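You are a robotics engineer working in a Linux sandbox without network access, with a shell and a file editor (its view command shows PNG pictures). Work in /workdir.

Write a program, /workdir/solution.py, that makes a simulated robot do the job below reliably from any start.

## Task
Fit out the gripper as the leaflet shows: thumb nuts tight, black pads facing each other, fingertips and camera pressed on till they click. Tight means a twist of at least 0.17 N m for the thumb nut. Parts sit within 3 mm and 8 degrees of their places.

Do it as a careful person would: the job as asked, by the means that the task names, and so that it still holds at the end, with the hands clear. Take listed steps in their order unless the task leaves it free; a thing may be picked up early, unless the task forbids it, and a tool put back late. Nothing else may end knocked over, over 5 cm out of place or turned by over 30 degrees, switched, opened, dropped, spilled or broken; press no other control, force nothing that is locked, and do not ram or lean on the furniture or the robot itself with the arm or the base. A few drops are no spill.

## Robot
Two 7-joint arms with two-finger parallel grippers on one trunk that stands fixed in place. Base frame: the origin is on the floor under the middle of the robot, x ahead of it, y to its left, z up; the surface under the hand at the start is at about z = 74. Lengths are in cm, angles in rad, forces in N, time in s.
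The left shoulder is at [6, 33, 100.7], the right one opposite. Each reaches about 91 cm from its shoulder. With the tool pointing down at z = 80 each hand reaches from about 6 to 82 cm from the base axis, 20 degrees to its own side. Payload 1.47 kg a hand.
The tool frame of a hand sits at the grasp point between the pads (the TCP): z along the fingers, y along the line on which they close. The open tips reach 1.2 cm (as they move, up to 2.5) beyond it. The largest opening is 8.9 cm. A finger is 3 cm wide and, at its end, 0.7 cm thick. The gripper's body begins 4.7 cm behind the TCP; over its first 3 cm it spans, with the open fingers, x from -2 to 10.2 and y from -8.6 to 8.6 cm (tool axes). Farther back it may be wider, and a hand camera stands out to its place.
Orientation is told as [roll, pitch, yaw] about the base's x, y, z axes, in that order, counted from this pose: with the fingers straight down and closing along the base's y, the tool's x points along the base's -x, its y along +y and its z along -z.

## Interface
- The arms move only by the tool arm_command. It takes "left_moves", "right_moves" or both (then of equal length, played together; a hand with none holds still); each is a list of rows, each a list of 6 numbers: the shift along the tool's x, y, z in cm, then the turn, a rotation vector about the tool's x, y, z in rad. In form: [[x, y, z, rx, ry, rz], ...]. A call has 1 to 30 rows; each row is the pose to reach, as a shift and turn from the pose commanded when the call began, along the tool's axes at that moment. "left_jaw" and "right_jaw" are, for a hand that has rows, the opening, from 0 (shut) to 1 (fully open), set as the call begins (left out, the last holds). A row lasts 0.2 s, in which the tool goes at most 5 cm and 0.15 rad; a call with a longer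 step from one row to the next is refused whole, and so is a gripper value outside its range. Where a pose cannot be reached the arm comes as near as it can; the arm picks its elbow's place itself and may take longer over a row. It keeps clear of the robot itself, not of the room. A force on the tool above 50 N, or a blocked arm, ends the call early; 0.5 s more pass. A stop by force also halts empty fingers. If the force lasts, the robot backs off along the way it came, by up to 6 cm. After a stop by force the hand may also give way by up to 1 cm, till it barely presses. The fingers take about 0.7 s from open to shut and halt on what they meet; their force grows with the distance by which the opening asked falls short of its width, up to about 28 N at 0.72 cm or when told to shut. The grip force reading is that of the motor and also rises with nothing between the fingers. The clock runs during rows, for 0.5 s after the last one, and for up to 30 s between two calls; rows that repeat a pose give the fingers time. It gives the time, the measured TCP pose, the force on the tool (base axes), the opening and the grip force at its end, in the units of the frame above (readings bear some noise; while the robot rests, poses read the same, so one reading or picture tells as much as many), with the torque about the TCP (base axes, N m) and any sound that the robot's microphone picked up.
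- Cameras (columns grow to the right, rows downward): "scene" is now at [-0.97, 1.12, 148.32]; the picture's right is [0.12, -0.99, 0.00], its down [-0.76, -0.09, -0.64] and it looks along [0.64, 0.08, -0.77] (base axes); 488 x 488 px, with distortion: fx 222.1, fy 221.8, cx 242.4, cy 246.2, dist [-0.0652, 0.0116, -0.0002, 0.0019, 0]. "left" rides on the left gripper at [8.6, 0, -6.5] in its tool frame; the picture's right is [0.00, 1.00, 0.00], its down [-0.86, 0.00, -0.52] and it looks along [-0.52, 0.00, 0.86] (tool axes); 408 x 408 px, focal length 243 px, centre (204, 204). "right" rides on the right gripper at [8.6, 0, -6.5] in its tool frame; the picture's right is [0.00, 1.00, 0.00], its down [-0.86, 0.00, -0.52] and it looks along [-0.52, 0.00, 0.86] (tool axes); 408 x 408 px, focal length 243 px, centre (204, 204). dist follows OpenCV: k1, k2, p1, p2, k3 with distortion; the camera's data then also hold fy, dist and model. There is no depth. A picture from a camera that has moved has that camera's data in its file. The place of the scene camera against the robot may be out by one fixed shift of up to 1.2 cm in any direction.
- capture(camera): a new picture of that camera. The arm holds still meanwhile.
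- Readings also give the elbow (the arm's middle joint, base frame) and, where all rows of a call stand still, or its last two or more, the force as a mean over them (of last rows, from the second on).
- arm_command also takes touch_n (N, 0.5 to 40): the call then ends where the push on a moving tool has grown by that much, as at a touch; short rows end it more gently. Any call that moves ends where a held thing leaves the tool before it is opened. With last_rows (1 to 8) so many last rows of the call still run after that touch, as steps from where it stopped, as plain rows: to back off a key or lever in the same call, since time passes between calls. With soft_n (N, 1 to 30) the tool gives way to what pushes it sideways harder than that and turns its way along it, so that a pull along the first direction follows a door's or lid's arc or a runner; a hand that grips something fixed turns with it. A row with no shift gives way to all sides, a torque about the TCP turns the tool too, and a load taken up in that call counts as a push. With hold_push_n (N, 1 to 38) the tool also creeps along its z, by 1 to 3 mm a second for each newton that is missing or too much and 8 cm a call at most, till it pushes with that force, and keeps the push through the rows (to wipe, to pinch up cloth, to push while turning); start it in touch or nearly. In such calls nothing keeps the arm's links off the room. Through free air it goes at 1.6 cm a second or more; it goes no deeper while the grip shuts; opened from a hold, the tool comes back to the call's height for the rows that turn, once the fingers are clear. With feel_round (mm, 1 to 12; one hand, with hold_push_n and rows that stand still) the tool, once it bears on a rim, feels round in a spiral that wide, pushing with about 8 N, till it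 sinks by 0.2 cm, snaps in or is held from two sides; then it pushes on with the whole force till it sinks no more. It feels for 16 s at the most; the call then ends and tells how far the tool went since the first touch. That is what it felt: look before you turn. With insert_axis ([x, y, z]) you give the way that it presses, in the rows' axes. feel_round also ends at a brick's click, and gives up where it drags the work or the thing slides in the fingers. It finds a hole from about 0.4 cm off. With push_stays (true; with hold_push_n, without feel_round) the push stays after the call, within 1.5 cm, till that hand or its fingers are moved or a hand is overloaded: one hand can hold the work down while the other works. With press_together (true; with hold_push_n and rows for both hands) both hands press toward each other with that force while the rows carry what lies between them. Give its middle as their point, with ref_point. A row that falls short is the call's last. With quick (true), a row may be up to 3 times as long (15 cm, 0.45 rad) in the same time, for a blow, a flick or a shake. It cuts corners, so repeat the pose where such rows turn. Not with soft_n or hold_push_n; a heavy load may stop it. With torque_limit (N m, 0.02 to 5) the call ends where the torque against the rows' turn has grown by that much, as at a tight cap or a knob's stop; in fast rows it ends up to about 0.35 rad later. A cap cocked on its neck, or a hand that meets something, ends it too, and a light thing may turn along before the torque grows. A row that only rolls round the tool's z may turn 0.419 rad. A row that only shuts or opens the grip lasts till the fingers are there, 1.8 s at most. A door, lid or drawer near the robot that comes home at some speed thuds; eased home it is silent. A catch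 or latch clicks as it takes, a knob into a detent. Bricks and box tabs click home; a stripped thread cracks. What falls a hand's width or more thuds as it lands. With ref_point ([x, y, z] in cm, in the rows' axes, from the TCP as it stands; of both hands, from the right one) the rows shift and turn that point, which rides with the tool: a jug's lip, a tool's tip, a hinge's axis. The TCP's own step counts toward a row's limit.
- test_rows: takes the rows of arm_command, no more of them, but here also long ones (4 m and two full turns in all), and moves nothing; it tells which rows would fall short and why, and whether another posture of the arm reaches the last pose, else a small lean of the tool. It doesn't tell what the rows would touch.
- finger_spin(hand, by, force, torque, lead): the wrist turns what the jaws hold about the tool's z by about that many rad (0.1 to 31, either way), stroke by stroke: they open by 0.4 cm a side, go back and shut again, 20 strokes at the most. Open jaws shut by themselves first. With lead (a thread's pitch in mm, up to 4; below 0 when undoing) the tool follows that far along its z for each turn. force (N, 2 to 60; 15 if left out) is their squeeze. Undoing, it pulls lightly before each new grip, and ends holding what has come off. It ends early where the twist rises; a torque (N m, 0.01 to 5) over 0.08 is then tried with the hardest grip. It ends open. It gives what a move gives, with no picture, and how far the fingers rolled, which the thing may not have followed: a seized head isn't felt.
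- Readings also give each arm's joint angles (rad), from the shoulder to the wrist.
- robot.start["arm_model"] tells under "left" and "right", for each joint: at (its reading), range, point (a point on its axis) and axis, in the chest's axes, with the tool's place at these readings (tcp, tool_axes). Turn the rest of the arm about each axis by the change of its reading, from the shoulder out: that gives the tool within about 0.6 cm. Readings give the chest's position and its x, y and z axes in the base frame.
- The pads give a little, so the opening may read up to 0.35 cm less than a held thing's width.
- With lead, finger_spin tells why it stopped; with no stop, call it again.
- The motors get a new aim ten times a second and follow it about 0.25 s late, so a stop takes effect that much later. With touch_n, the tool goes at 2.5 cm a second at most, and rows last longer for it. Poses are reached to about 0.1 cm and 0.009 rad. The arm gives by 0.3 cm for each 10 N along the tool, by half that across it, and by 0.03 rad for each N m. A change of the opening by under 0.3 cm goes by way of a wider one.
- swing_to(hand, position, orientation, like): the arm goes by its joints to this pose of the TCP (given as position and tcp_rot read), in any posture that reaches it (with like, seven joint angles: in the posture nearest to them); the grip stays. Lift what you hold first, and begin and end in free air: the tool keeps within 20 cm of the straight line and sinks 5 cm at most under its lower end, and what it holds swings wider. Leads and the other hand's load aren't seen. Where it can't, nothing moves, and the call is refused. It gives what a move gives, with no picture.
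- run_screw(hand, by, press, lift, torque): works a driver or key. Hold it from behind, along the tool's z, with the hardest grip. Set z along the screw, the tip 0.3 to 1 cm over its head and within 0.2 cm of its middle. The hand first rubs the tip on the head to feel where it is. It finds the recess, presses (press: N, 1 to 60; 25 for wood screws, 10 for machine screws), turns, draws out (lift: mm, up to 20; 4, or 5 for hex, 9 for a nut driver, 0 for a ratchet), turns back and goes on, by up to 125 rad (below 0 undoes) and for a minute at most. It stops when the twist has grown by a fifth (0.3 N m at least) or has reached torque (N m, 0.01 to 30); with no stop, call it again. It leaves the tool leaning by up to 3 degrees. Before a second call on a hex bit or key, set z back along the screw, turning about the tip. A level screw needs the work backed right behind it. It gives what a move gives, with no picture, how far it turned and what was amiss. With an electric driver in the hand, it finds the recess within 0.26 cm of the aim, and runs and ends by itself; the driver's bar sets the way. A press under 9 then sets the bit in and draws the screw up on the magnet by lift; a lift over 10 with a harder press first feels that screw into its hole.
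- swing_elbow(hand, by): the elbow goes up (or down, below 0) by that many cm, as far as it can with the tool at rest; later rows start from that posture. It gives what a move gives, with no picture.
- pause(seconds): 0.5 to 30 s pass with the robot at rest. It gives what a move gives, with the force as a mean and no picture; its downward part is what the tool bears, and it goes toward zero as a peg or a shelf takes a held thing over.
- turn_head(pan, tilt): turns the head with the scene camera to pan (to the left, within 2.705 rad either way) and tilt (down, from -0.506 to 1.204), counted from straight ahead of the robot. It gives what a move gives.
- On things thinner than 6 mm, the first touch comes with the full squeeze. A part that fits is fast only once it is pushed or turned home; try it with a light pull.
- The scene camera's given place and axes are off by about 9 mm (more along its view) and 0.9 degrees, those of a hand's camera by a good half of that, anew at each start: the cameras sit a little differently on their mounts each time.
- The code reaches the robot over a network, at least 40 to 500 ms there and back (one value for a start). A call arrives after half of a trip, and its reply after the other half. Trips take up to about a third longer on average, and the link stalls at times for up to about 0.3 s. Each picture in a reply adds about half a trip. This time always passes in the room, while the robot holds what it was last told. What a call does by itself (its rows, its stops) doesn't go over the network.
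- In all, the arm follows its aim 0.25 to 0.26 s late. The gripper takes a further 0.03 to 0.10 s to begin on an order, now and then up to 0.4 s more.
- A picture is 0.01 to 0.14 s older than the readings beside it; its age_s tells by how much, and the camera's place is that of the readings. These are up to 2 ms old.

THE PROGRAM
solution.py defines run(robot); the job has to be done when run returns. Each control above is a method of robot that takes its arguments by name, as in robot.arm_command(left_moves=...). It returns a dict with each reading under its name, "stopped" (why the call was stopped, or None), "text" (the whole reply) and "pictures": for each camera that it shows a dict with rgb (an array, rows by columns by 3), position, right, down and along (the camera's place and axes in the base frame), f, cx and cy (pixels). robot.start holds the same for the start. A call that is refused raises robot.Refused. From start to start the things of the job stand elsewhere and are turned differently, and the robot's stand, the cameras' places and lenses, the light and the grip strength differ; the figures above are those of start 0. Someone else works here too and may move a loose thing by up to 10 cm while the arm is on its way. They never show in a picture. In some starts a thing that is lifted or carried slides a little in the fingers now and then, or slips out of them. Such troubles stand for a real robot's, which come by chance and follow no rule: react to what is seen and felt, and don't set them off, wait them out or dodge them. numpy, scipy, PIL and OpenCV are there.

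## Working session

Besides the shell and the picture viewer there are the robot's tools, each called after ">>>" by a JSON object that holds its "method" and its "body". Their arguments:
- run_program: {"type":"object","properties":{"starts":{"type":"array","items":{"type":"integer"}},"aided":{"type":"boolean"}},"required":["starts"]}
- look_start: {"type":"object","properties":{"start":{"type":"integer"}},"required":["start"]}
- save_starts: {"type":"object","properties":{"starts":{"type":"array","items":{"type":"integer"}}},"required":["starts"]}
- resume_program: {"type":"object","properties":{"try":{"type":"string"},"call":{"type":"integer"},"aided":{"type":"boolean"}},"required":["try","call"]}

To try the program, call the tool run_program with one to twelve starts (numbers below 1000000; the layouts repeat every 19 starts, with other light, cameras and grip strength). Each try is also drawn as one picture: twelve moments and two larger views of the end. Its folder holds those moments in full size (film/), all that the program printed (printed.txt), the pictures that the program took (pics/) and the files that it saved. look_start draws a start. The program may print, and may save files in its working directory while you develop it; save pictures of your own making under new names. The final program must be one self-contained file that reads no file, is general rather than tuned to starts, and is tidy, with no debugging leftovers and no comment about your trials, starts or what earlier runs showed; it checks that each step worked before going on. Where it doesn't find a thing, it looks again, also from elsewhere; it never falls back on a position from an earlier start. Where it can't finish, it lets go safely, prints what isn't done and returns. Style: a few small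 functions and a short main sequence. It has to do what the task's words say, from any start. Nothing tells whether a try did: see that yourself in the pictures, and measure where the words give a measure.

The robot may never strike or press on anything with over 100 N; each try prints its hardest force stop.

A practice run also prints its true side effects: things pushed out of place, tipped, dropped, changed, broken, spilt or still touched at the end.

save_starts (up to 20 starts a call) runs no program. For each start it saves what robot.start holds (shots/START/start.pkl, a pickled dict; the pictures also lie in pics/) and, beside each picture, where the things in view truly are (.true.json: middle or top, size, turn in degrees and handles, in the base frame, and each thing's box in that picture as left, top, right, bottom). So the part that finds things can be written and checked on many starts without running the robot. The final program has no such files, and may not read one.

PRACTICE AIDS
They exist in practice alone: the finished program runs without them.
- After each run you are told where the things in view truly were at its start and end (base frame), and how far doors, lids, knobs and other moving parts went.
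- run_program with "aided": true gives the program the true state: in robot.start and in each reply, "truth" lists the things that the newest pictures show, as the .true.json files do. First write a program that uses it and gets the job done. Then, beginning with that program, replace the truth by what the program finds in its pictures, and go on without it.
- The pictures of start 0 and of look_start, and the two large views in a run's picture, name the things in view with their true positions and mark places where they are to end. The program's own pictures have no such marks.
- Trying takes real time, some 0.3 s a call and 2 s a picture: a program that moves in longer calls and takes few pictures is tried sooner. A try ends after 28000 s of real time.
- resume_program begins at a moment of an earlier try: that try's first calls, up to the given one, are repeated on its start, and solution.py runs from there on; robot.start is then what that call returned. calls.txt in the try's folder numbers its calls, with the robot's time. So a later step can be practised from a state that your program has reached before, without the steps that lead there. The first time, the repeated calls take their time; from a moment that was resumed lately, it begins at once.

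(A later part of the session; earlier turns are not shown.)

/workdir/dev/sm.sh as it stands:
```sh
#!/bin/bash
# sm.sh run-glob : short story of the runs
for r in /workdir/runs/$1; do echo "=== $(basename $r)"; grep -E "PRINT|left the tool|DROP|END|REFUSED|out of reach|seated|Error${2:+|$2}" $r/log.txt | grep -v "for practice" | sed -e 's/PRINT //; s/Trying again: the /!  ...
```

>>> {"method": "run_program", "body": {"starts": [86,87,88,89]}}

```text
start 86: the program ran to its end; ended at 1293 s after 737 calls; force stops 0; side effects: none; picture: runs/030_start86/film.png
truly, at the start (base frame, cm): camera plate middle [49.9, 18.8, 76.0], turned -70.0 degrees; gripper body middle [69.1, 23.1, 78.1], turned -93.0 degrees; gripper finger middle [56.4, -24.0, 77.6], turned -102.0 degrees; gripper finger middle [64.8, -18.6, 77.6], turned 60.0 degrees; thumb nut middle [52.8, 0.2, 74.7], turned -7.0 degrees; fingertip middle [49.6, -15.1, 75.4], turned -163.0 degrees; thumb nut middle [59.5, -42.2, 74.7], turned -71.0 degrees; fingertip middle [71.9, -21.7, 75.4], turned -132.0 degrees; wrist camera middle [57.8, -14.8, 75.4], turned 166.0 degrees; plate rest middle [55.4, 18.3, 74.7], turned -91.0 degrees
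truly, at the end (base frame, cm): camera plate middle [63.8, 1.5, 78.8], turned -90.0 degrees; gripper body middle [66.8, 1.5, 82.8], turned -91.0 degrees; gripper finger middle [66.9, 5.9, 89.0], turned 88.0 degrees; gripper finger middle [66.7, -2.9, 89.0], turned -93.0 degrees; thumb nut middle [66.9, 7.8, 86.9], turned -54.0 degrees; fingertip middle [66.8, 3.3, 92.6], turned 88.0 degrees; thumb nut middle [66.7, -4.8, 87.0], turned -53.0 degrees; fingertip middle [66.9, -0.3, 92.6], turned -92.0 degrees; wrist camera middle [60.2, 1.5, 80.1], turned -90.0 degrees; plate rest middle [55.5, 18.5, 74.7], turned -91.0 degrees

start 87: the program ran to its end; ended at 823 s after 505 calls; force stops 0; side effects: none; picture: runs/030_start87/film.png
truly, at the start (base frame, cm): camera plate middle [55.0, 21.6, 75.9], turned 60.0 degrees; gripper body middle [70.3, 27.5, 78.1], turned -75.0 degrees; gripper finger middle [65.6, -22.8, 77.6], turned 22.0 degrees; gripper finger middle [39.9, -6.5, 77.6], turned -108.0 degrees; thumb nut middle [50.0, -10.4, 74.7], turned 122.0 degrees; fingertip middle [74.2, -24.2, 75.4], turned 116.0 degrees; thumb nut middle [50.3, -1.8, 74.7], turned 73.0 degrees; fingertip middle [73.8, 14.5, 75.4], turned -47.0 degrees; wrist camera middle [54.2, 10.9, 75.4], turned -80.0 degrees; plate rest middle [58.8, 28.5, 74.7], turned -90.0 degrees
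truly, at the end (base frame, cm): camera plate middle [38.0, 11.9, 74.5], turned 107.0 degrees; gripper body middle [70.3, 27.5, 78.1], turned -75.0 degrees; gripper finger middle [65.6, -22.8, 77.6], turned 22.0 degrees; gripper finger middle [39.9, -6.5, 77.6], turned -108.0 degrees; thumb nut middle [50.0, -10.4, 74.7], turned 122.0 degrees; fingertip middle [74.2, -24.2, 75.4], turned 116.0 degrees; thumb nut middle [50.3, -1.8, 74.7], turned 73.0 degrees; fingertip middle [44.0, -20.1, 75.4], turned -70.0 degrees; wrist camera middle [54.2, 10.9, 75.4], turned -80.0 degrees; plate rest middle [59.3, 30.6, 74.7], turned -104.0 degrees

start 88: the program ran to its end; ended at 1340 s after 835 calls; force stops 0; side effects: none; picture: runs/030_start88/film.png
truly, at the start (base frame, cm): camera plate middle [64.0, 23.7, 76.2], turned -89.0 degrees; gripper body middle [74.9, 34.9, 78.1], turned -90.0 degrees; gripper finger middle [72.4, -6.8, 77.6], turned 139.0 degrees; gripper finger middle [66.0, -15.8, 77.6], turned 75.0 degrees; thumb nut middle [86.1, -26.6, 74.7], turned -50.0 degrees; fingertip middle [47.0, 10.3, 75.4], turned -143.0 degrees; thumb nut middle [61.3, -33.0, 74.7], turned -5.0 degrees; fingertip middle [53.8, 9.1, 75.4], turned -72.0 degrees; wrist camera middle [58.4, -13.1, 75.4], turned -96.0 degrees; plate rest middle [60.7, 27.5, 74.7], turned -105.0 degrees
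truly, at the end (base frame, cm): camera plate middle [63.8, 6.5, 78.8], turned -90.0 degrees; gripper body middle [66.8, 6.5, 82.8], turned 89.0 degrees; gripper finger middle [66.8, 10.9, 89.0], turned 88.0 degrees; gripper finger middle [66.8, 2.0, 89.0], turned -91.0 degrees; thumb nut middle [66.7, 0.2, 86.9], turned -54.0 degrees; fingertip middle [66.8, 8.3, 92.6], turned 90.0 degrees; thumb nut middle [66.9, 12.8, 86.9], turned 0.0 degrees; fingertip middle [66.8, 4.6, 92.6], turned -91.0 degrees; wrist camera middle [60.2, 6.5, 80.1], turned 90.0 degrees; plate rest middle [60.7, 27.5, 74.7], turned -105.0 degrees

start 89: the program ran to its end; ended at 1306 s after 780 calls; force stops 0; side effects: none; picture: runs/030_start89/film.png
truly, at the start (base frame, cm): camera plate middle [48.7, 24.2, 74.8], turned 164.0 degrees; gripper body middle [62.4, 41.8, 78.1], turned -155.0 degrees; gripper finger middle [59.7, -2.3, 77.6], turned -163.0 degrees; gripper finger middle [45.9, -4.5, 77.6], turned 87.0 degrees; thumb nut middle [43.4, 12.3, 74.7], turned 180.0 degrees; fingertip middle [74.5, -22.6, 75.4], turned 37.0 degrees; thumb nut middle [58.7, -17.5, 74.7], turned 97.0 degrees; fingertip middle [54.7, 2.9, 75.4], turned 99.0 degrees; wrist camera middle [68.8, -11.7, 75.4], turned -37.0 degrees; plate rest middle [60.7, 27.8, 74.7], turned -130.0 degrees
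truly, at the end (base frame, cm): camera plate middle [63.8, 11.5, 78.8], turned -90.0 degrees; gripper body middle [66.8, 11.5, 82.8], turned 89.0 degrees; gripper finger middle [66.7, 7.1, 89.0], turned -92.0 degrees; gripper finger middle [66.9, 15.9, 89.0], turned 89.0 degrees; thumb nut middle [66.9, 17.8, 86.9], turned 135.0 degrees; fingertip middle [66.8, 9.7, 92.6], turned -92.0 degrees; thumb nut middle [66.7, 5.2, 86.9], turned 58.0 degrees; fingertip middle [66.8, 13.3, 92.6], turned 90.0 degrees; wrist camera middle [60.2, 11.5, 80.1], turned -90.0 degrees; plate rest middle [60.7, 27.8, 74.7], turned -130.0 degrees
```

```bash
cd /workdir; dev/sm.sh '030_start87' 'heard|tight|pick|hold|find|refit|let go'; for s in 86 88 89; do dev/sm.sh 030_start$s 'heard|tight'; done
```

```text
=== 030_start87
 39 48 find stand 9 fl 74.0 0.93 #0 [64.5 11.4 77. ] rest 0 z[ 0. -0. 1.] x[ 1. 0. -0.]
 39 48 find leaflet 9 fl 74.0 1.07 #1 [95. 19. 83.4] rest 0 z[0.5 0.04 0.87] x[ 0.86 0.06 -0.5 ]
 83 128 find stand 17 fl 74.0 0.97 #2 [64.5 11.5 77. ] rest 0 z[-0. -0. 1.] x[1. 0. 0.]
 83 128 find leaflet 17 fl 74.0 1.26 #3 [95. 18.9 83.6] rest 0 z[0.5 0.03 0.87] x[ 0.86 0.06 -0.5 ]
 83 128 find gripper body 17 fl 74.0 1.39 #4 [70.2 27.5 78.2] rest 0 z[-0. 0. 1.] x[0.97 0.25 0. ]
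 83 128 find camera plate 17 fl 74.0 1.27 #5 [55. 21.6 75.9] rest 0 z[-0.18 -0.12 0.98] x[-0.85 0.51 -0.1 ]
 83 128 find plate rest 17 fl 74.0 1.34 #6 [58.8 28.5 74.7] rest 0 z[ 0. -0. 1.] x[-1. -0. 0.]
 83 128 find wrist camera 17 fl 74.0 1.45 #7 [54.2 10.9 75.4] rest 0 z[ 0. -0. 1.] x[-0.99 -0.17 0. ]
 83 128 find fingertip 17 fl 74.0 1.18 #8 [ 74.2 -24.3 75.4] rest 0 z[-0. -0. 1.] x[ 0.45 -0.89 -0. ]
 83 128 find fingertip 17 fl 74.0 1.21 #9 [73.8 14.5 75.4] rest 0 z[ 0. -0. 1.] x[-0.68 0.74 0. ]
 83 128 find thumb nut 17 fl 74.0 1.38 #10 [ 50. -10.4 74.7] rest 0 z[-0. -0. 1.] x[-0.97 -0.25 -0. ]
 83 128 find thumb nut 17 fl 74.0 1.35 #11 [50.3 -1.8 74.7] rest 0 z[0. 0. 1.] x[-0.97 0.25 0. ]
 83 128 find gripper finger 17 fl 74.0 1.49 #12 [39.8 -6.5 77.7] rest 0 z[-0. 0. 1.] x[ 0.3 0.95 -0. ]
 83 128 find gripper finger 17 fl 74.0 1.32 #13 [ 65.6 -22.8 77.7] rest 0 z[-0. -0. 1.] x[-0.93 -0.37 -0. ]
 84 160 shift fingertip
 84 160 pick fingertip cost 3.5 left w2.6+1.8 turn 0.0 from [73.8 14.5 75.4] G[0.4 0. 4. ] pick 133/10 place 110/10 rest 0>0 to [ 44. -20. 75.5] z[0. 
 89 197 refit #14 1.06 [0.02 0. 0.03] [-0. -0. -0.017]
 92 200 refit #15 1.09 [0.03 0.01 0.03] [-0. -0. 0.001]
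 92 200 refit #16 1.23 [0.02 0. 0.03] [-0. -0. -0.007]
 102 217 hold #17 q 0.6 0.6 moved [-0.08 -0. 0.01] [-0.001 -0.001 0.001] w 2.58
 105 222 let go F [0. 0.1 0.5] w 2.58
 110 228 refit #18 1.11 [ 0.07 -0.04 -0.01] [ 0. 0. -0.011]
 112 232 pick camera plate cost 5.6 left w5.6+1.8 turn 0 from [55. 21.6 75.9] G[-1.5 0. 2.4] pick 150/13 place 0/0 rest 0>0 to [63.8 11.5 78.9] z[-0. 
 118 239 refit #19 1.18 [ 0.05 -0.02 0.02] [-0.002 -0. -0. ]
 121 241 refit #20 1.19 [ 0.01 0.03 -0.02] [-0.011 -0.004 -0.001]
 121 241 refit #21 1.27 [ 0.04 -0. 0.02] [-0.004 0.001 0.001]
 127 253 arm_co: row 9 (left hand): the held thing left the tool; F [0.4, 0.9, -0.3] Tz 0.01 w 3.64
 127 253 ! left hand was stopped on its way
 128 254 ! camera plate slipped out of the fingers
 143 280 find camera plate 3 fl 74.0 1.39 #22 [55.9 21.3 75.5] rest 0 z[-0.24 0.04 0.97] x[0.19 0.98 0.01]
 154 306 find camera plate 6 fl 74.0 1.42 #23 [55.9 21.3 75.5] rest 0 z[-0.25 0.04 0.97] x[0.19 0.98 0.01]
 155 309 shift camera plate
 155 309 pick camera plate cost 4.7 left w5.6+1.8 turn 0.0 from [55.9 21.3 75.5] G[-1.5 0. 2.7] pick 79/14 place 140/0 rest 0>0 to [38. 12. 74.9] z[0.
 158 313 refit #24 1.19 [ 0.03 -0.03 -0.01] [ 0.001 0.019 -0. ]
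 161 316 refit #25 1.20 [ 0.04 0.05 -0.03] [-0.01 0.019 -0.003]
 161 316 refit #26 1.27 [ 0.02 -0.01 0. ] [-0.001 0.02 -0. ]
 164 321 let go F [-1.6 0.5 8.9] w 3.59
 167 327 ! camera plate did not come between the fingers
 180 351 find camera plate 3 fl 74.0 1.38 #27 [55.8 21.3 75.5] rest 0 z[-0.25 0.05 0.97] x[0.21 0.98 0.01]
 192 377 find camera plate 6 fl 74.0 1.41 #28 [55.8 21.3 75.5] rest 0 z[-0.25 0.04 0.97] x[0.21 0.98 0.01]
 193 380 shift camera plate
 193 380 pick camera plate cost 4.7 left w5.6+1.8 turn 0.0 from [55.8 21.3 75.5] G[-1.5 0. 2.7] pick -102/15 place 160/0 rest 0>0 to [38. 16. 74.9] z[
 197 390 refit #29 1.26 [ 0.01 -0.03 -0.08] [-0.004 0.007 -0.002]
 200 393 refit #30 1.23 [ 0.01 0.06 -0.09] [-0.014 0.004 -0.004]
 200 393 refit #31 1.34 [-0. -0.01 -0.09] [-0.006 0.006 -0.002]
 203 398 let go F [-0.9 0.8 6.3] w 3.63
 206 404 ! camera plate did not come between the fingers
 218 423 find camera plate 3 fl 74.0 1.35 #32 [56.9 21.1 75.7] rest 0 z[-0.33 0.06 0.94] x[0.2 0.98 0.01]
 231 450 find camera plate 6 fl 74.0 1.40 #33 [56.9 21.1 75.7] rest 0 z[-0.33 0.06 0.94] x[0.2 0.98 0.01]
 232 454 shift camera plate
 232 454 pick camera plate cost 9.5 left w5.6+1.8 turn 0.0 from [56.9 21.1 75.7] G[-5.4 0. 2.7] pick 79/20 place 160/0 rest 0>0 to [38. 12. 74.9] z[0.
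 235 456 refit #34 1.18 [-0.01 -0.02 0.01] [-0.006 0.005 -0.004]
 238 459 refit #35 1.24 [ 0.01 0.01 -0.01] [-0.008 0.007 -0.004]
 238 459 refit #36 1.32 [ 0.01 0.01 -0.01] [-0.009 0.008 -0.005]
 241 465 let go F [-2.4 0.9 5.4] w 3.75
 244 470 ! camera plate did not come between the fingers
 257 494 find camera plate 3 fl 74.0 1.36 #37 [57.7 20.9 75.9] rest 0 z[-0.25 0.08 0.97] x[ 0.13 0.99 -0.05]
 268 520 find camera plate 6 fl 74.0 1.39 #38 [57.9 20.9 75. ] rest 1 z[ 0.25 -0.08 -0.97] x[ 0.13 0.99 -0.05]
 269 523 shift camera plate
 269 523 pick camera plate cost 20.3 left w5.6+1.8 turn 0.0 from [57.9 20.9 75. ] G[-8. 0. -1.7] pick -90/49 place 120/67 rest 1>0 to [38. 16. 79.9] z
 272 526 refit #39 1.29 [ 0.04 -0.01 0.01] [-0.002 0.017 -0.003]
 283 542 refit #40 1.20 [-0. 0.04 -0.03] [-0.002 0.027 -0.005]
 283 542 refit #41 1.31 [ 0. 0.04 -0.03] [-0.002 0.028 -0.005]
 291 558 hold #42 q 0.92 0.92 moved [-0.03 -0.04 0.03] [-0.002 0.014 -0.005] w 5.62
 294 563 let go F [-0.4 0.2 0. ] w 5.62
 299 569 refit #43 0.99 [ 1.48 -2.55 0.2 ] [-0.087 -0.047 -0.004]
 300 570 pick camera plate cost 4.1 left w5.6+1.8 turn 0 from [39.4 13.5 75.4] G[-3. 0. 2.4] pick -60/6 place -180/0 rest 0>0 to [63.8 11.5 78.9] z[-0
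 306 581 refit #44 1.13 [ 0. -0.12 0.05] [0.005 0.007 0.001]
 309 584 refit #45 1.14 [-0. -0.14 0.03] [ 0.003 -0. 0.001]
 309 584 refit #46 1.22 [ 0. -0.13 0.03] [0.002 0.002 0.001]
 319 601 hold #47 q 0.7 0.7 moved [-0. -0.02 -0.04] [-0.014 0.001 -0.001] w 5.6
 322 603 hold #48 q 0.7 0.7 moved [-0. -0. 0.] [-0.002 -0. -0.001] w 5.6
 329 612 hold #49 q 0.81 0.81 moved [-0. -0. -0.06] [-0. 0.018 -0.001] w 5.6
 332 614 hold #50 q 0.81 0.81 moved [ 0. 0. -0.] [0.001 0. 0. ] w 5.6
 341 635 hold #51 q 0.75 0.75 moved [-0.02 0. 0.07] [ 0.001 -0.044 0.001] w 5.6
 344 637 hold #52 q 0.72 0.72 moved [ 0. 0. -0.01] [0. 0.001 0.001] w 5.6
 350 655 ! camera plate does not go on
 353 657 hold #53 q 0.66 0.66 moved [-0. -0. 0.09] [ 0.002 -0.047 -0.001] w 5.6
 356 661 hold #54 q 0.8 0.8 moved [-0. 0. 0.03] [ 0.002 -0.005 0.001] w 5.6
 359 666 let go F [-0.3 -0.9 0.1] w 5.6
 364 672 refit #55 1.26 [ 0.01 -0.05 0.28] [ 0.048 0.083 -0.001]
 365 673 pick camera plate cost 7.0 left w5.6+1.8 turn 0 from [38. 11.9 75.4] G[-7. 0. 1.6] pick 147/5 place -180/0 rest 0>0 to [63.8 11.5 78.9] z[-0.
 369 677 refit #56 1.13 [0.03 0.01 0.03] [ 0.003 -0.003 -0.001]
 372 679 refit #57 1.24 [ 0.02 0.02 -0. ] [ 0.004 -0.002 -0.001]
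 372 679 refit #58 1.28 [ 0.02 0.02 -0. ] [ 0.003 -0.001 -0.001]
 380 692 hold #59 q 0.71 0.71 moved [ 0.03 -0.05 -0. ] [-0.002 -0.005 -0.005] w 5.59
 383 694 hold #60 q 0.71 0.71 moved [ 0.01 0. -0. ] [-0.001 -0.001 -0. ] w 5.59
 390 703 hold #61 q 0.71 0.71 moved [-0.01 0. 0. ] [0.001 0. 0. ] w 5.59
 393 705 hold #62 q 0.72 0.72 moved [-0. 0. -0.] [0. 0. 0.] w 5.59
 402 722 hold #63 q 0.71 0.71 moved [-0. 0. -0.03] [-0.001 0.003 0. ] w 5.59
 405 724 hold #64 q 0.7 0.7 moved [-0.01 -0. 0. ] [-0. 0. -0.] w 5.59
 411 739 ! camera plate does not go on
 414 741 hold #65 q 0.7 0.7 moved [0. 0.02 0.02] [-0.002 -0.003 0.003] w 5.59
 417 745 hold #66 q 0.72 0.72 moved [0. 0. 0.02] [-0. -0.002 -0. ] w 5.59
 417 745 ! camera plate has slid in the fingers
 420 748 hold #67 q 0.71 0.71 moved [ 0. -0. 0.] [-0.001 -0. -0. ] w 5.59
 423 750 hold #68 q 0.71 0.71 moved [-0. 0. -0.] [0. 0. 0.] w 5.59
 423 750 ! camera plate has slid in the fingers
 426 753 hold #69 q 0.71 0.71 moved [ 0. -0. 0.] [-0. -0. -0.] w 5.59
 429 755 hold #70 q 0.71 0.71 moved [-0. 0. -0.] [0.001 0. 0. ] w 5.59
 429 755 ! camera plate has slid in the fingers
 432 758 hold #71 q 0.7 0.7 moved [ 0. -0. 0.] [-0.001 -0. 0. ] w 5.59
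 435 760 hold #72 q 0.71 0.71 moved [-0. 0. -0.] [ 0.001 0. -0. ] w 5.59
 435 760 ! camera plate has slid in the fingers
 438 762 hold #73 q 0.71 0.71 moved [ 0. -0. 0.] [-0.001 -0.001 0. ] w 5.59
 441 765 hold #74 q 0.71 0.71 moved [-0. 0. -0.] [0.001 0. 0. ] w 5.59
 441 765 ! camera plate has slid in the fingers
 444 767 hold #75 q 0.72 0.72 moved [ 0. -0. 0.] [-0.001 -0. -0. ] w 5.59
 447 770 hold #76 q 0.71 0.71 moved [-0. 0. -0.] [ 0. 0. -0.] w 5.59
 447 770 ! camera plate has slid in the fingers
 450 772 hold #77 q 0.7 0.7 moved [ 0. -0. 0.] [-0. -0. 0.] w 5.59
 453 775 hold #78 q 0.71 0.71 moved [-0. 0. -0.] [0.001 0. 0. ] w 5.59
 453 775 ! camera plate has slid in the fingers
 456 777 hold #79 q 0.71 0.71 moved [ 0. -0. 0.] [-0.001 -0. 0. ] w 5.59
 459 780 hold #80 q 0.72 0.72 moved [-0. 0. -0.] [ 0. 0. -0.] w 5.59
 459 780 ! camera plate has slid in the fingers
 462 782 hold #81 q 0.71 0.71 moved [ 0. -0. 0.] [-0. -0. 0.] w 5.59
 465 784 hold #82 q 0.72 0.72 moved [-0. 0. -0.] [0.001 0. 0. ] w 5.59
 465 784 ! camera plate has slid in the fingers
 468 787 hold #83 q 0.71 0.71 moved [ 0. -0. 0.] [-0.001 -0. -0. ] w 5.59
 471 789 hold #84 q 0.72 0.72 moved [-0. 0. -0.] [0.001 0. 0. ] w 5.59
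 471 789 ! camera plate has slid in the fingers
 474 792 hold #85 q 0.71 0.71 moved [ 0. -0. 0.] [-0.001 -0. -0. ] w 5.59
 477 794 hold #86 q 0.71 0.71 moved [-0. 0. -0.] [0. 0. 0.] w 5.59
 477 794 ! camera plate has slid in the fingers
 480 797 hold #87 q 0.71 0.71 moved [ 0. -0. 0.] [ 0. -0.001 -0. ] w 5.59
 483 799 hold #88 q 0.72 0.72 moved [-0. 0. -0.] [0. 0. 0.] w 5.59
 483 799 ! camera plate has slid in the fingers
 483 799 Stopped: a step failed too often. Not fitted: camera plate, gripper body, gripper finger, gripper finger, thumb nut, thumb nut, fingertip, fi
 486 802 hold #89 q 0.71 0.71 moved [ 0. -0. 0.] [-0. -0. 0.] w 5.59
 489 804 hold #90 q 0.71 0.71 moved [-0. 0. -0.] [0.001 0. 0. ] w 5.59
 492 806 hold #91 q 0.71 0.71 moved [ 0. -0. 0.] [-0.001 -0. -0. ] w 5.59
 495 809 hold #92 q 0.72 0.72 moved [-0. 0. -0.] [0.001 0. 0. ] w 5.59
 498 812 hold #93 q 0.71 0.71 moved [ 0. -0. 0.] [-0.001 -0. -0. ] w 5.59
 501 814 hold #94 q 0.72 0.72 moved [-0. 0. -0.] [ 0.001 0. -0. ] w 5.59
 502 816 let go F [-0.9 0.5 0.9] w 5.59
 505 823 END
=== 030_start86
 112 194 seated
 167 267 ! gripper finger slipped out of the fingers
 172 276 arm_co: heard: thud, thud F [0.2, 0.0, 0.1] Tz 0.01 w 8.87
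 246 386 seated
 247 387 shift gripper finger
 324 497 seated
 348 536 arm_co: row 4 (left hand): the held thing left the tool; F [0.3, 0.6, 0.2] Tz -0.01 w 0.36
 354 544 ! thumb nut slipped out of the fingers
 507 872 tight True
 511 878 seated
 620 1123 tight True
 624 1128 seated
 664 1185 arm_co: the left tool went since the first touch: [-0.19, 0.08, -1.37] | heard: snap | row 2 (left hand): it sank and bears again, or is hel
 668 1190 seated
 700 1235 arm_co: the right tool went since the first touch: [-0.11, -0.06, -1.31] | heard: snap | row 2 (right hand): it sank and bears again, or is 
 704 1240 seated
 728 1281 arm_co: the right tool went since the first touch: [-0.36, -0.07, -0.89] | heard: snap | row 2 (right hand): it sank and bears again, or is 
 732 1286 seated
 737 1293 END
=== 030_start88
 117 182 seated
 209 304 shift thumb nut
 366 615 tight True
 370 620 seated
 401 658 ! thumb nut sits badly in the fingers
 629 1049 tight True
 633 1054 seated
 664 1095 arm_co: the left tool went since the first touch: [-0.03, -0.03, -0.51] | heard: snap | row 2 (left hand): it sank and bears again, or is he
 668 1100 seated
 689 1123 ! fingertip sits badly in the fingers
 706 1144 ! fingertip is not where it was
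 732 1202 shift fingertip
 786 1271 arm_co: the left tool went since the first touch: [-0.11, 0.06, -0.55] | heard: snap | row 2 (left hand): it sank and bears again, or is hel
 790 1276 seated
 826 1328 arm_co: heard: snap | row 6 (right hand): touch; F [-0.7, 0.0, -0.6] Tz -0.02 w 4.42
 830 1333 seated
 835 1340 END
=== 030_start89
 133 223 seated
 411 689 tight True
 415 694 seated
 593 1022 tight True
 597 1027 seated
 620 1059 arm_co: the left tool went since the first touch: [-0.08, 0.0, -0.59] | heard: snap | row 2 (left hand): it sank and bears again, or is held
 624 1064 seated
 625 1065 shift fingertip
 688 1156 arm_co: the left tool went since the first touch: [-0.16, 0.16, -1.47] | heard: snap | row 2 (left hand): it sank and bears again, or is hel
 692 1161 seated
 709 1185 ! wrist camera is not where it was
 771 1293 arm_co: the right tool went since the first touch: [-0.32, 0.07, -0.91] | heard: snap | row 2 (right hand): it sank and bears again, or is h
 775 1298 seated
 780 1306 END
```

```bash
cd /workdir; ls runs/030_start87 runs/030_start87/pics | head -80; cat dev/fv.py; cat src/4_vision.py src/5_find.py
```

```text
runs/030_start87:
calls.txt
film
film.png
fits.pkl
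log.pkl
log.txt
pics
printed.txt
solution.py
state_111.pkl
state_112.pkl
state_129.pkl
state_155.pkl
state_168.pkl
state_193.pkl
state_207.pkl
state_232.pkl
state_245.pkl
state_269.pkl
state_300.pkl
state_365.pkl
state_84.pkl
views.pkl

runs/030_start87/pics:
000_left.json
000_left.png
000_right.json
000_right.png
000_scene.json
000_scene.png
008_right.json
008_right.png
016_left.json
016_left.png
020_left.json
020_left.png
024_left.json
024_left.png
029_right.json
029_right.png
043_right.json
043_right.png
047_right.json
047_right.png
053_right.json
053_right.png
057_right.json
057_right.png
063_right.json
063_right.png
067_right.json
067_right.png
087_left.json
087_left.png
090_left.json
090_left.png
099_left.json
099_left.png
102_left.json
102_left.png
110_left.json
110_left.png
113_left.json
113_left.png
125_left.json
125_left.png
134_left.json
134_left.png
142_left.json
142_left.png
146_left.json
146_left.png
160_left.json
160_left.png
164_left.json
164_left.png
170_left.json
170_left.png
# fv.py run fit-ids... : draw the logged fits
from lib import *
def load(run):
    run=glob.glob(f'/workdir/runs/{run}')[0]; F=pickle.load(open(run+'/fits.pkl','rb')); V=pickle.load(open(run+'/views.pkl','rb'))
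    files=sorted((f for f in glob.glob(run+'/pics/*.png') if '/000_' not in f),key=lambda f:int(os.path.basename(f).split('_')[0])); R=FakeRobot(0)
    st=sorted(glob.glob(run+'/state_*.pkl')); H={n:Hand(R,n) for n in('left','right')}
    if st:
        for h,s in zip(H.values(),pickle.load(open(st[0],'rb'))['hands']): h.mount,h.offsets,h.table_tint=s['mount'],s['offsets'],s['tint']
    def view(i,camera=None,tool=None):
        v=load_view(H[V[i]['hand']],files[i],V[i]['width']); v.index=i
        if camera is not None: v.camera,v.tool=camera,tool; v.eye,v.inward=camera[:3,3],inv(camera)
        return v
    def get(k):
        f=F[k]; return Thing(KINDS[f['kind']],f['T']),[view(*x) for x in f['views'] if x[0]>=0],[Thing(KINDS[n],T) for n,T in f['others']]
    return F,V,view,get
if __name__=='__main__':
    ims=[]; z=int(os.environ.get('Z',2))
    for a in sys.argv[1:]:
        if '_' in a: F,V,view,get=load(a); continue
        t,vs,o=get(int(a))
        for v in vs[-int(os.environ.get('N',1)):]: ims.append(draw(v,[t],z,400,o))
    save(ims,min(4,len(ims)))
# ---------------------------------------------------------------- seeing

class View:
    """A picture of a hand camera."""

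    def __init__(self, hand, picture):
        self.hand, self.jaws = hand, jaw_solids(hand.width)
        self.given = pose(picture["position"], turn_of(np.array([picture[k] for k in ("right", "down", "along")]).T))
        self.f, self.centre = picture["f"], np.array([picture["cx"], picture["cy"]]) - 0.5
        rgb = picture["rgb"].astype(np.float32) / 255
        self.lab = cv2.GaussianBlur(cv2.cvtColor(rgb, cv2.COLOR_RGB2Lab) * np.float32([1, 1.5, 1.5]), (0, 0), 0.6)
        shade = np.log(cv2.GaussianBlur(rgb, (0, 0), 0.8) + 0.03)
        self.tint = np.float16(np.dstack([shade[..., 0] - shade[..., 1], shade[..., 2] - shade[..., 1], shade.mean(2)]))
        self.glare = rgb.max(2) > 0.93
        self.locate()

    def locate(self):
        self.tool = pose(np.median(self.hand.offsets or [np.zeros(3)], 0)) @ self.given @ inv(MOUNT)
        self.camera = self.tool @ self.hand.mount
        self.eye, self.inward = self.camera[:3, 3], inv(self.camera)

    def project(self, P):
        Q = apply(self.inward, P)
        return Q[..., :2] / np.maximum(Q[..., 2:], 1e-3) * self.f + self.centre

    def shows(self, P, others=()):
        """Which points are in the picture and hidden neither by the hand nor by other things."""
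        uv = self.project(P)
        seen = (uv > 5).all(1) & (uv < np.array(self.glare.shape[::-1]) - [6, 24]).all(1)
        for solids, T, margin in [(self.jaws, self.tool, 0.2)] + [(t.kind.solids, t.T, 0.04) for t in others]:
            if seen.any():
                back = inv(T)
                seen[seen] = ~hidden(solids, apply(back, P[seen]), apply(back, self.eye), margin)
        return seen

    def hull(self, uv, margin):
        mask = np.zeros(self.glare.shape, np.uint8)
        if len(uv):
            corners = cv2.convexHull(np.int32(np.clip(uv, -20000, 20000).round()))
            cv2.polylines(cv2.fillConvexPoly(mask, corners, 1), [corners], True, 1, margin)
        return mask > 0

    def cover(self, solid, T, margin=5):
        """The pixels that a solid takes up."""
        P = apply(T, solid.skin(np.linalg.norm(solid.hi - solid.lo) / 8))
        return self.hull(self.project(P[apply(self.inward, P)[:, 2] > 1]), margin)

    def table(self):
        """The pixels of the bare table, their tint, and the pixels that lie off the table or on the jaws."""
        hand, tint = self.hand, np.float32(self.tint)
        if hand.table_tint is None:
            hand.table_tint = np.median(tint[:len(tint) // 2], (0, 1))
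        jaws = np.any([self.cover(s, self.tool, 15) for s in self.jaws], 0)
        bare = (np.abs(tint - hand.table_tint)[..., :2].max(2) < 0.03) & ~jaws
        bare = cv2.erode(bare.astype(np.uint8), np.ones((7, 7))) > 0
        blind = jaws | ~self.hull(np.argwhere(bare)[:, ::-1], 3)
        return bare, np.median(tint[bare], 0) if bare.any() else hand.table_tint, blind

    def outline(self, thing, others=(), spacing=4.0):
        """The thing's visible edge points: their places, their pixels and the edges' normals in the picture."""
        gap = max(0.12, spacing * np.linalg.norm(thing.middle - self.eye) / self.f)
        P, D = thing.kind.outline(apply(inv(thing.T), self.eye), gap)
        P, D = apply(thing.T, P), D @ thing.T[:3, :3].T
        seen = self.shows(P, in_between(others, thing, self.eye))
        P, D = P[seen], D[seen]
        uv = self.project(P)
        return P, uv, unit(self.project(P + 0.01 * D) - uv)[:, ::-1] * [1, -1]

    def nearest_edges(self, uv, normal, reach):
        """The offset along each normal to the likeliest edge, and its strength."""
        t = np.arange(-reach - 1, reach + 1.01, 0.5)
        across = uv[:, None] + t[:, None] * normal[:, None]
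        profile = sum(sample(self.lab, across + a * normal[:, None, ::-1] * [-1, 1]) for a in (-1, 0, 1)) / 3
        slope = np.linalg.norm(profile[:, 2:] - profile[:, :-2], axis=2)
        peak = (slope[:, 1:-1] >= slope[:, :-2]) & (slope[:, 1:-1] > slope[:, 2:])
        merit = peak * np.sqrt(slope[:, 1:-1]) * np.exp(-(t[2:-2] / reach) ** 2)
        row, best = np.arange(len(uv)), merit.argmax(1)
        a, b, c = (slope[row, best + k] for k in range(3))
        return t[best + 2] + 0.5 * np.clip(0.5 * (a - c) / (a - 2 * b + c - 1e-9), -0.5, 0.5), b * (merit.max(1) > 0)


def sample(image, uv):
    return cv2.remap(image, uv.astype(np.float32), None, cv2.INTER_CUBIC, borderMode=cv2.BORDER_REPLICATE)


def in_between(others, thing, eye):
    """The other things that may hide a part of this one."""
    ray = thing.middle - eye
    return [t for t in others if t is not thing and t.kind.radius + thing.kind.radius > np.linalg.norm(
        t.middle - eye - np.clip((t.middle - eye) @ ray / (ray @ ray), 0, 1) * ray)]


def edge_equations(view, thing, others, reach):
    """Rows that tie each edge offset to a step of the thing and to a step of the camera on its mount."""
    P, uv, normal = view.outline(thing, others)
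    if len(P) < 4:
        return np.zeros((0, 6)), np.zeros((0, 6)), np.zeros(0), np.zeros(0)
    offset, strength = view.nearest_edges(uv, normal, reach)
    Q = apply(view.inward, P)
    slope = np.c_[normal, -(normal * Q[:, :2]).sum(1) / Q[:, 2]] * view.f / Q[:, 2:]
    world = slope @ view.camera[:3, :3].T
    return (np.c_[world, np.cross(P - thing.T[:3, 3], world)], -np.c_[slope, np.cross(Q, slope)],
            offset, np.clip((strength - 1) / 5, 0, 1))


def robust_step(J, offset, weight, reach, stiffness, gone):
    """Least squares that forgives stray edges, held to the prior from which it has already gone so far."""
    step = np.zeros(J.shape[1])
    for k in range(10):
        w = 4 * weight / (1 + ((offset - J @ step) / ((0.15 * reach + 0.1) * max(1, 4 - k))) ** 2) ** 2
        step = np.linalg.solve(J.T @ (J * w[:, None]) + stiffness, J.T @ (w * offset) - stiffness @ gone)
    return step


def fit(thing, views, spread, others=(), axes=np.eye(3), reaches=(4, 2.5, 1.5, 1.5)):
    """Moves the thing onto its edges; spread is how far it may shift and turn along and about the axes.

    Returns the share of its outline that then lies on an edge.
    """
    frame = np.kron(np.eye(2), axes)
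    stiffness, gone = frame @ np.diag(np.array(spread, float) ** -2) @ frame.T, np.zeros(6)
    for reach in reaches:
        J, _, offset, weight = map(np.concatenate, zip(*[edge_equations(v, thing, others, reach) for v in views]))
        if len(J) < 8:
            return 0.0
        step = robust_step(J, offset, weight, reach, stiffness, gone)
        thing.T, gone = nudged(thing.T, step), gone + step
    return np.sum(np.minimum(1, 2 * weight) * (np.abs(offset - J @ step) < 0.7)) / (len(J) + 5)


def calibrate(hands, stand, views):
    """Finds how each camera sits on its hand, along with the stand's place."""
    stiffness = np.diag(np.array([2, 2, 0.5, 1e-5, 1e-5, 0.1] + ([0.5] * 3 + [0.02] * 3) * len(hands)) ** -2.0)
    gone = np.zeros(len(stiffness))
    for hand in hands:
        hand.mount = MOUNT
    for reach in (12, 10, 7, 5, 3, 2, 1.5, 1.5):
        rows = []
        for view in views:
            view.locate()
            of_stand, of_camera, offset, weight = edge_equations(view, stand, (), reach)
            rows.append((np.hstack([of_stand] + [of_camera * (h is view.hand) for h in hands]), offset, weight))
        J, offset, weight = map(np.concatenate, zip(*rows))
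        step = robust_step(J, offset, weight, reach, stiffness, gone)
        stand.T, gone = nudged(stand.T, step[:6]), gone + step
        for hand, change in zip(hands, step[6:].reshape(-1, 6)):
            hand.mount = hand.mount @ pose(change[:3], change[3:])
    return np.mean(np.abs(offset - J @ step) < 0.7)


# ---------------------------------------------------------------- finding things

# log(red / green), log(blue / green) and log(brightness), less those of the table: mean and spread
PAINTS = {"table": ((0, 0, 0), (0.012, 0.014, 0.15)), "slate": ((0.08, 0.16, -0.42), (0.02, 0.025, 0.18)),
          "steel": ((0.075, 0.09, -0.1), (0.035, 0.04, 0.3)), "paper": ((0.11, 0.08, 0.3), (0.02, 0.02, 0.15)),
          "red": ((0.88, 0.06, -0.35), (0.16, 0.05, 0.25)), "blue": ((-0.13, 0.36, -0.6), (0.07, 0.1, 0.3)),
          "black": ((0.09, 0.09, -1.15), (0.06, 0.08, 0.35)), "brass": ((0.33, -0.8, -0.58), (0.06, 0.15, 0.3)),
          "orange": ((0.73, -0.64, -0.63), (0.07, 0.16, 0.35)), "wood": ((0.3, -0.21, -0.25), (0.04, 0.06, 0.4)),
          "shell": ((0.08, 0.11, -0.35), (0.025, 0.04, 0.35))}
DARKEST = np.float32([-9, -9, -1.35])
STRANGE = -1.5  # the misfit beyond which a pixel is taken for something else
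SURE, FAIR = 1.1, 0.9  # merits of a match
CELL = 0.5
ON_FLOOR = (0.6, 0.6, 0.03, 1e-5, 1e-5, 0.15)
ANYHOW = (0.6, 0.6, 0.6, 0.15, 0.15, 0.15)
FLIPS = QUARTER * np.array([(0, 0, 2), (2, 0, 0), (0, 2, 0), (1, 0, 0), (-1, 0, 0), (0, 1, 0), (0, -1, 0)])

# What is looked for: its kind, the height that it lies at, the things already known, and (view, votes) pairs
Search = collections.namedtuple("Search", "kind floor known evidence")


def misfit(tint, paint):
    mean, spread = np.float32(PAINTS[paint])
    blend = np.clip(tint @ (mean / spread ** 2) / (np.sum((mean / spread) ** 2) + 1e-6), 0.6, 1)
    return 4 * np.log1p((((tint - blend[..., None] * mean) / spread) ** 2).sum(-1) / 5) + np.log(spread).sum()


def votes_for(paints, view, known):
    """How much each pixel speaks for each paint (up to 1) or against it, beside the things already known."""
    _, table_tint, blind = view.table
    tint = np.maximum(np.float32(view.tint) - table_tint, DARKEST)
    usual, taken = np.minimum(misfit(tint, "table"), STRANGE), np.zeros_like(blind)
    for thing in known:
        for solid in thing.kind.solids:
            mask = view.cover(solid, thing.T)
            if solid.paint in (None, "paper"):
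                blind = blind | mask
            else:
                taken |= mask
                usual[mask] = np.minimum(usual[mask], misfit(tint[mask], solid.paint))
    votes = np.tanh((usual - np.array([misfit(tint, paint) for paint in paints])) / 2)
    glare = view.glare & (tint[..., 2] > 0.05) & ~taken
    for metal, least in (("steel", -0.5), ("brass", -1)):
        votes[paints == metal] = np.maximum(votes[paints == metal], np.where(glare, 0.5, least))
    votes = np.where(taken, np.maximum(votes, -0.25), votes) * ~blind
    return np.pad(np.float16(votes), ((0, 0), (1, 1), (1, 1)))


def search_for(kind, floor, known, views):
    return Search(kind, floor, known, [(view, votes_for(np.unique(kind.spots[2]), view, known)) for view in views])


def votes_at(view, votes, P, paint=0):
    u, v = np.moveaxis(np.clip(view.project(P) + 1.5, 0, np.array(votes.shape[:0:-1]) - 1).astype(int), -1, 0)
    return np.float32(votes[paint, v, u])


def telling(kind, poses):
    """The spots' normals, and which spots show their paint: the sides of steel only mirror the table."""
    N = kind.spots[1] @ np.swapaxes(poses[..., :3, :3], -1, -2)
    return N, N[..., 2] > np.where(kind.spots[2] == "steel", 0.6, -0.6)


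def likely_poses(search, centre, reach, turns):
    """Yields, for one likely place after another, the poses in which the thing best fills its colours."""
    kind, centre = search.kind, np.r_[centre[:2], search.floor]
    n, rim = int(reach / CELL), int(kind.radius / CELL) + 2
    side = np.arange(-n - rim, n + rim + 1) * CELL
    main = np.unique(kind.spots[2], return_counts=True)[1] > 0.12 * len(kind.spots[2])
    any_paint = [(view, votes[main].max(0, keepdims=True)) for view, votes in search.evidence]

    @functools.lru_cache(None)
    def layer(k):
        P = centre + grid(side, side, [(k + 0.5) * 2 * CELL])
        votes = np.array([votes_at(view, votes, P) for view, votes in any_paint])
        return (votes.sum(0) / (np.abs(votes).sum(0) + 1.5)).reshape(len(side), -1)

    def filled(T):
        P = apply(T, kind.spots[0][telling(kind, T)[1]][:70])
        cells = np.floor(P / [CELL, CELL, 2 * CELL] + [rim + 0.5, rim + 0.5, 0]).astype(int)
        return sum(layer(k)[i:i + 2 * n + 1, j:j + 2 * n + 1] for i, j, k in cells) / len(P)

    scores, places = np.array([filled(T).ravel() for T in turns]), grid(side[rim:-rim], side[rim:-rim], [0])
    while np.isfinite(scores).any():
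        near = np.flatnonzero(np.linalg.norm(places - places[scores.max(0).argmax()], axis=1) < 1 + kind.radius / 2)
        best = near[np.argsort(-scores[:, near], 1)[:, :8]]
        poses = np.repeat(turns, best.shape[1], 0)
        poses[:, :3, 3] += centre + places[best.ravel()]
        yield poses
        scores[:, near] = -np.inf


def support(search, poses):
    """For each pose, the votes on the thing's faces summed over the views, and how many were cast."""
    kind = search.kind
    P, paint = apply(poses, kind.spots[0]), np.unique(kind.spots[2], return_inverse=True)[1]
    N, counts = telling(kind, poses)
    total, cast = np.zeros((2, len(poses)))
    for view, votes in search.evidence:
        votes = np.maximum((N * unit(view.eye - P)).sum(2), 0) * counts * votes_at(view, votes, P, paint)
        total, cast = total + votes.sum(1), cast + np.abs(votes).sum(1)
    return np.array([total, cast]) / (0.4 * counts.sum(1).mean())


def breed(search, poses, spread):
    """Breeds these poses toward the one that the colours support best."""
    rng, middle = np.random.default_rng(0), pose(search.kind.middle)
    for scale in (2, 1.5, 1.5, 1, 1, 0.7, 0.7, 0.4):
        poses = poses[np.argsort(-support(search, poses)[0])[:15]]
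        young = [nudged(T @ middle, scale * rng.normal(0, spread) * rng.random()) for T in np.repeat(poses, 5, 0)]
        poses = np.concatenate([poses, young @ inv(middle)])
    return poses[support(search, poses)[0].argmax()]


def flipped(thing, turn):
    """The thing's pose after a turn about the middle of its first solid."""
    middle = (thing.kind.solids[0].lo + thing.kind.solids[0].hi) / 2
    return thing.T @ pose(middle, turn) @ pose(-middle)


def judged(search, T, spread):
    """Fits the thing from this pose on; gives its merit, by edges, colours and likelihood, and the thing."""
    thing = Thing(search.kind, T)
    edges = fit(thing, [view for view, _ in search.evidence], spread, search.known, reaches=(6, 4, 2.5, 1.5, 1.5))
    votes, cast = support(search, thing.T[None])[:, 0]
    sunk = max(0, search.floor - thing.kind.lowest(thing.T) - 0.1)
    unlikely = 0.12 * (spread is ANYHOW) + sunk + 0.015 * thing.kind.moves_to_right(thing.T)
    return edges + 0.7 * votes / (cast + 0.5) - unlikely, thing


def best_of(matches):
    return max(matches, key=lambda match: match[0], default=(0.0, None))


def best_at(search, poses, flips):
    """The best match among the turns that are likely at one place, and among those that look much like it."""
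    kind, middle = search.kind, apply(poses[0], search.kind.middle)
    evidence = [e for e in search.evidence if e[0].shows(apply(poses[0], kind.spots[0][:30]), search.known).any()]
    search = search._replace(evidence=sorted(evidence, key=lambda e: np.linalg.norm(e[0].eye - middle))[:9])
    scores, matches = support(search, poses)[0], []
    least = max(0.6 * scores.max(), 0.1)
    while scores.max() > least and len(matches) < 8 and best_of(matches)[0] < 1.35:
        alike = kind.turned(poses, poses[scores.argmax()]) < 0.7
        scores[alike] = 0
        matches += [judged(search, breed(search, poses[alike], spread), spread)
                    for spread in ((ON_FLOOR, ANYHOW) if kind.grips else (ON_FLOOR,))]
    seen = []
    while best_of(matches)[0] > 0.3 and best_of(matches)[1] not in seen and len(seen) < 3:
        seen.append(best_of(matches)[1])
        for T in [flipped(seen[-1], turn) for turn in flips]:
            matches.append(judged(search, kind.settled(T, search.floor), ON_FLOOR))
            matches += [judged(search, T, ANYHOW)] if kind.grips else []
    return best_of(matches)


def find(search, centre, reach, fallen=False):
    """The best match round a point: its merit, and the thing or None."""
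    kind, matches = search.kind, []
    yaws = np.radians(np.arange(-45, 46, 9) if kind is LEAFLET else np.arange(0, 360, 15))
    turns = np.array([flat(0, 0, 0, yaw) @ rest for rest in kind.rests[:None if fallen else 1] for yaw in yaws])
    flips = FLIPS if fallen and kind.grips else FLIPS[:kind in (STAND, PLATE, TIP)]
    for poses in itertools.islice(likely_poses(search, centre, reach, turns), 6):
        matches.append(best_at(search, poses, flips))
        if matches[-1][0] > SURE:
            break
    return best_of(matches)


def refit(search, T):
    """The best match at a known place, with the thing flat on the floor or else as it was."""
    return best_of([judged(search, search.kind.settled(T, search.floor), ON_FLOOR), judged(search, T, ANYHOW)])


def table_outline(views, height):
    """The corners of the piece of the table that these pictures show."""
    side = np.arange(-120, 120.0)
    P = grid(side[120:], side, [height])
    votes = np.array([votes_at(view, np.pad(view.table[0], 1)[None], P) for view in views])
    return cv2.convexHull(np.float32(P[votes.any(0), :2]))[:, 0]
```

View /workdir/runs/030_start87/film.png

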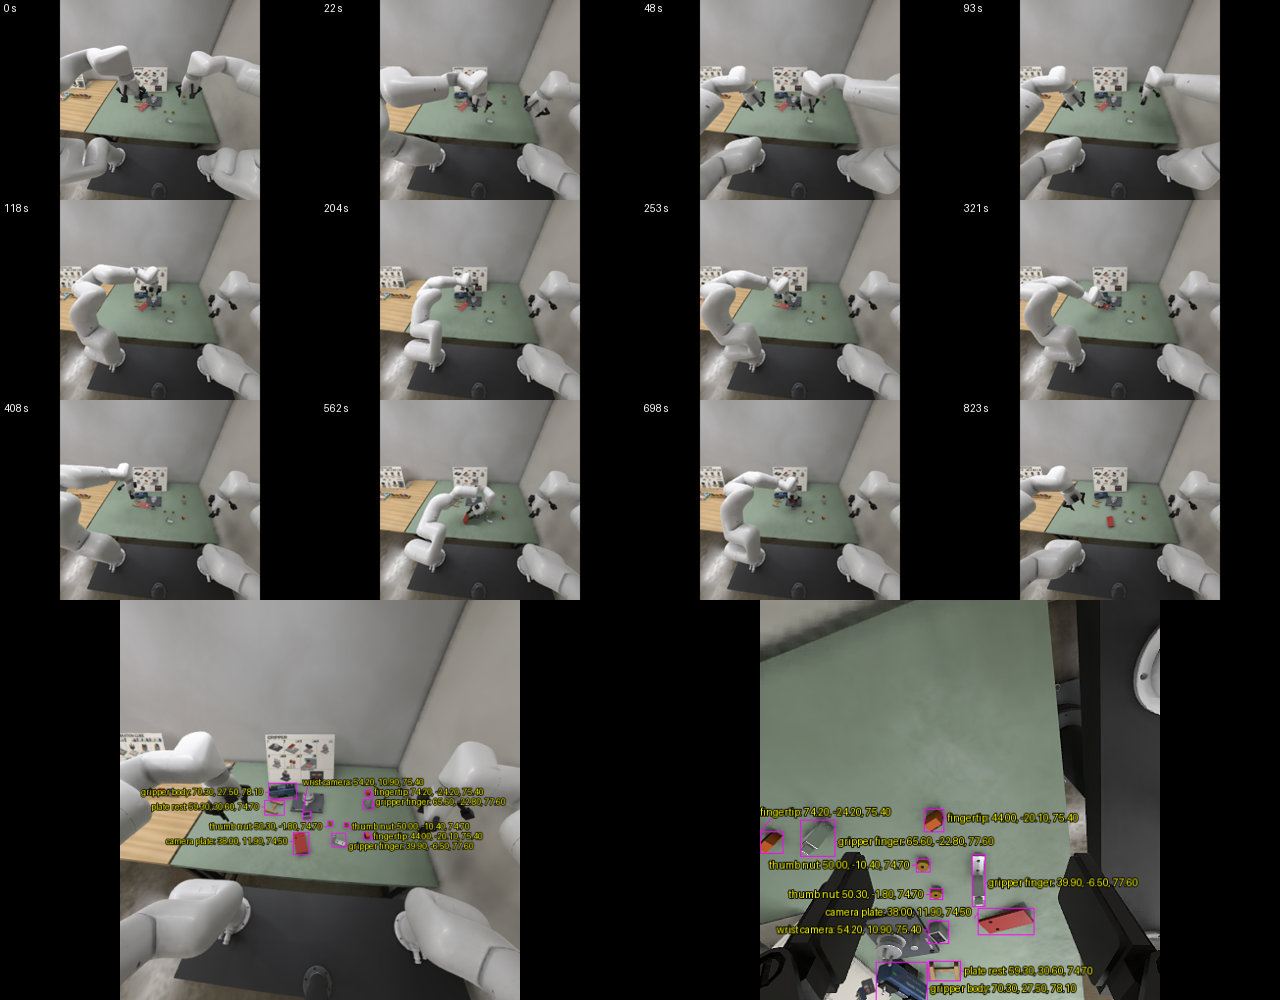

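```bash
cd /workdir/dev; grep -n "def save\|def draw" -A14 lib.py | head -60; N=2 Z=2 python3 fv.py 030_start87 23 26 38 41 42 43 46 47 55 58
```

```text
10:def draw(v,things,z=2,crop=None,others=(),at=None,gamma=1):
11-    im=cv2.resize((np.float32(v.rgb)**gamma*255).astype(np.uint8),None,fx=z,fy=z,interpolation=cv2.INTER_CUBIC); alluv=[]
12-    for t in things:
13-        P,uv,n=v.outline(t,others,2.5); alluv.append(uv)
14-        for u in (uv+.5)*z-.5: cv2.circle(im,(int(round(u[0]*16)),int(round(u[1]*16))),10,(0,255,255),-1,cv2.LINE_AA,4)
15-    if crop:
16-        c=(v.project(things[0].middle if at is None else at))*z
17-        im=cv2.getRectSubPix(im,(crop,crop),tuple(float(x) for x in np.clip(c,0,408*z)))
18-    return np.ascontiguousarray(im[::-1,::-1])
19:def save(ims,cols,f='/workdir/tmp/a.png'):
20-    ims=list(ims)
21-    while len(ims)%cols: ims.append(ims[0]*0)
22-    cv2.imwrite(f,np.vstack([np.hstack(ims[i:i+cols]) for i in range(0,len(ims),cols)])[...,::-1])
23-JOINTS=[False]
24-class Kin(FakeRobot):
25-    """kinematic stand-in"""
26-    class Refused(Exception): pass
27-    def __init__(s,start):
28-        super().__init__(start); s.state={k:v for k,v in s.start.items() if k not in('pictures','arm_model')}; s.h={n:Hand(s,n) for n in('left','right')}; s.T={n:h.at for n,h in s.h.items()}; s.rows=0; s.calls=0
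29-    def fk(s,n,joints):
30-        m=s.h[n].model; T=np.eye(4); pts=[]
31-        for point,axis,turn in zip(m["point"],m["axis"],joints-m["at"]): pts.append(apply(T,point)); T=T@pose(point,np.multiply(axis,turn))@inv(pose(point))
32-        return T,np.array(pts)+[0,0,100.7]
33-    def track(s,n,j,T):
```

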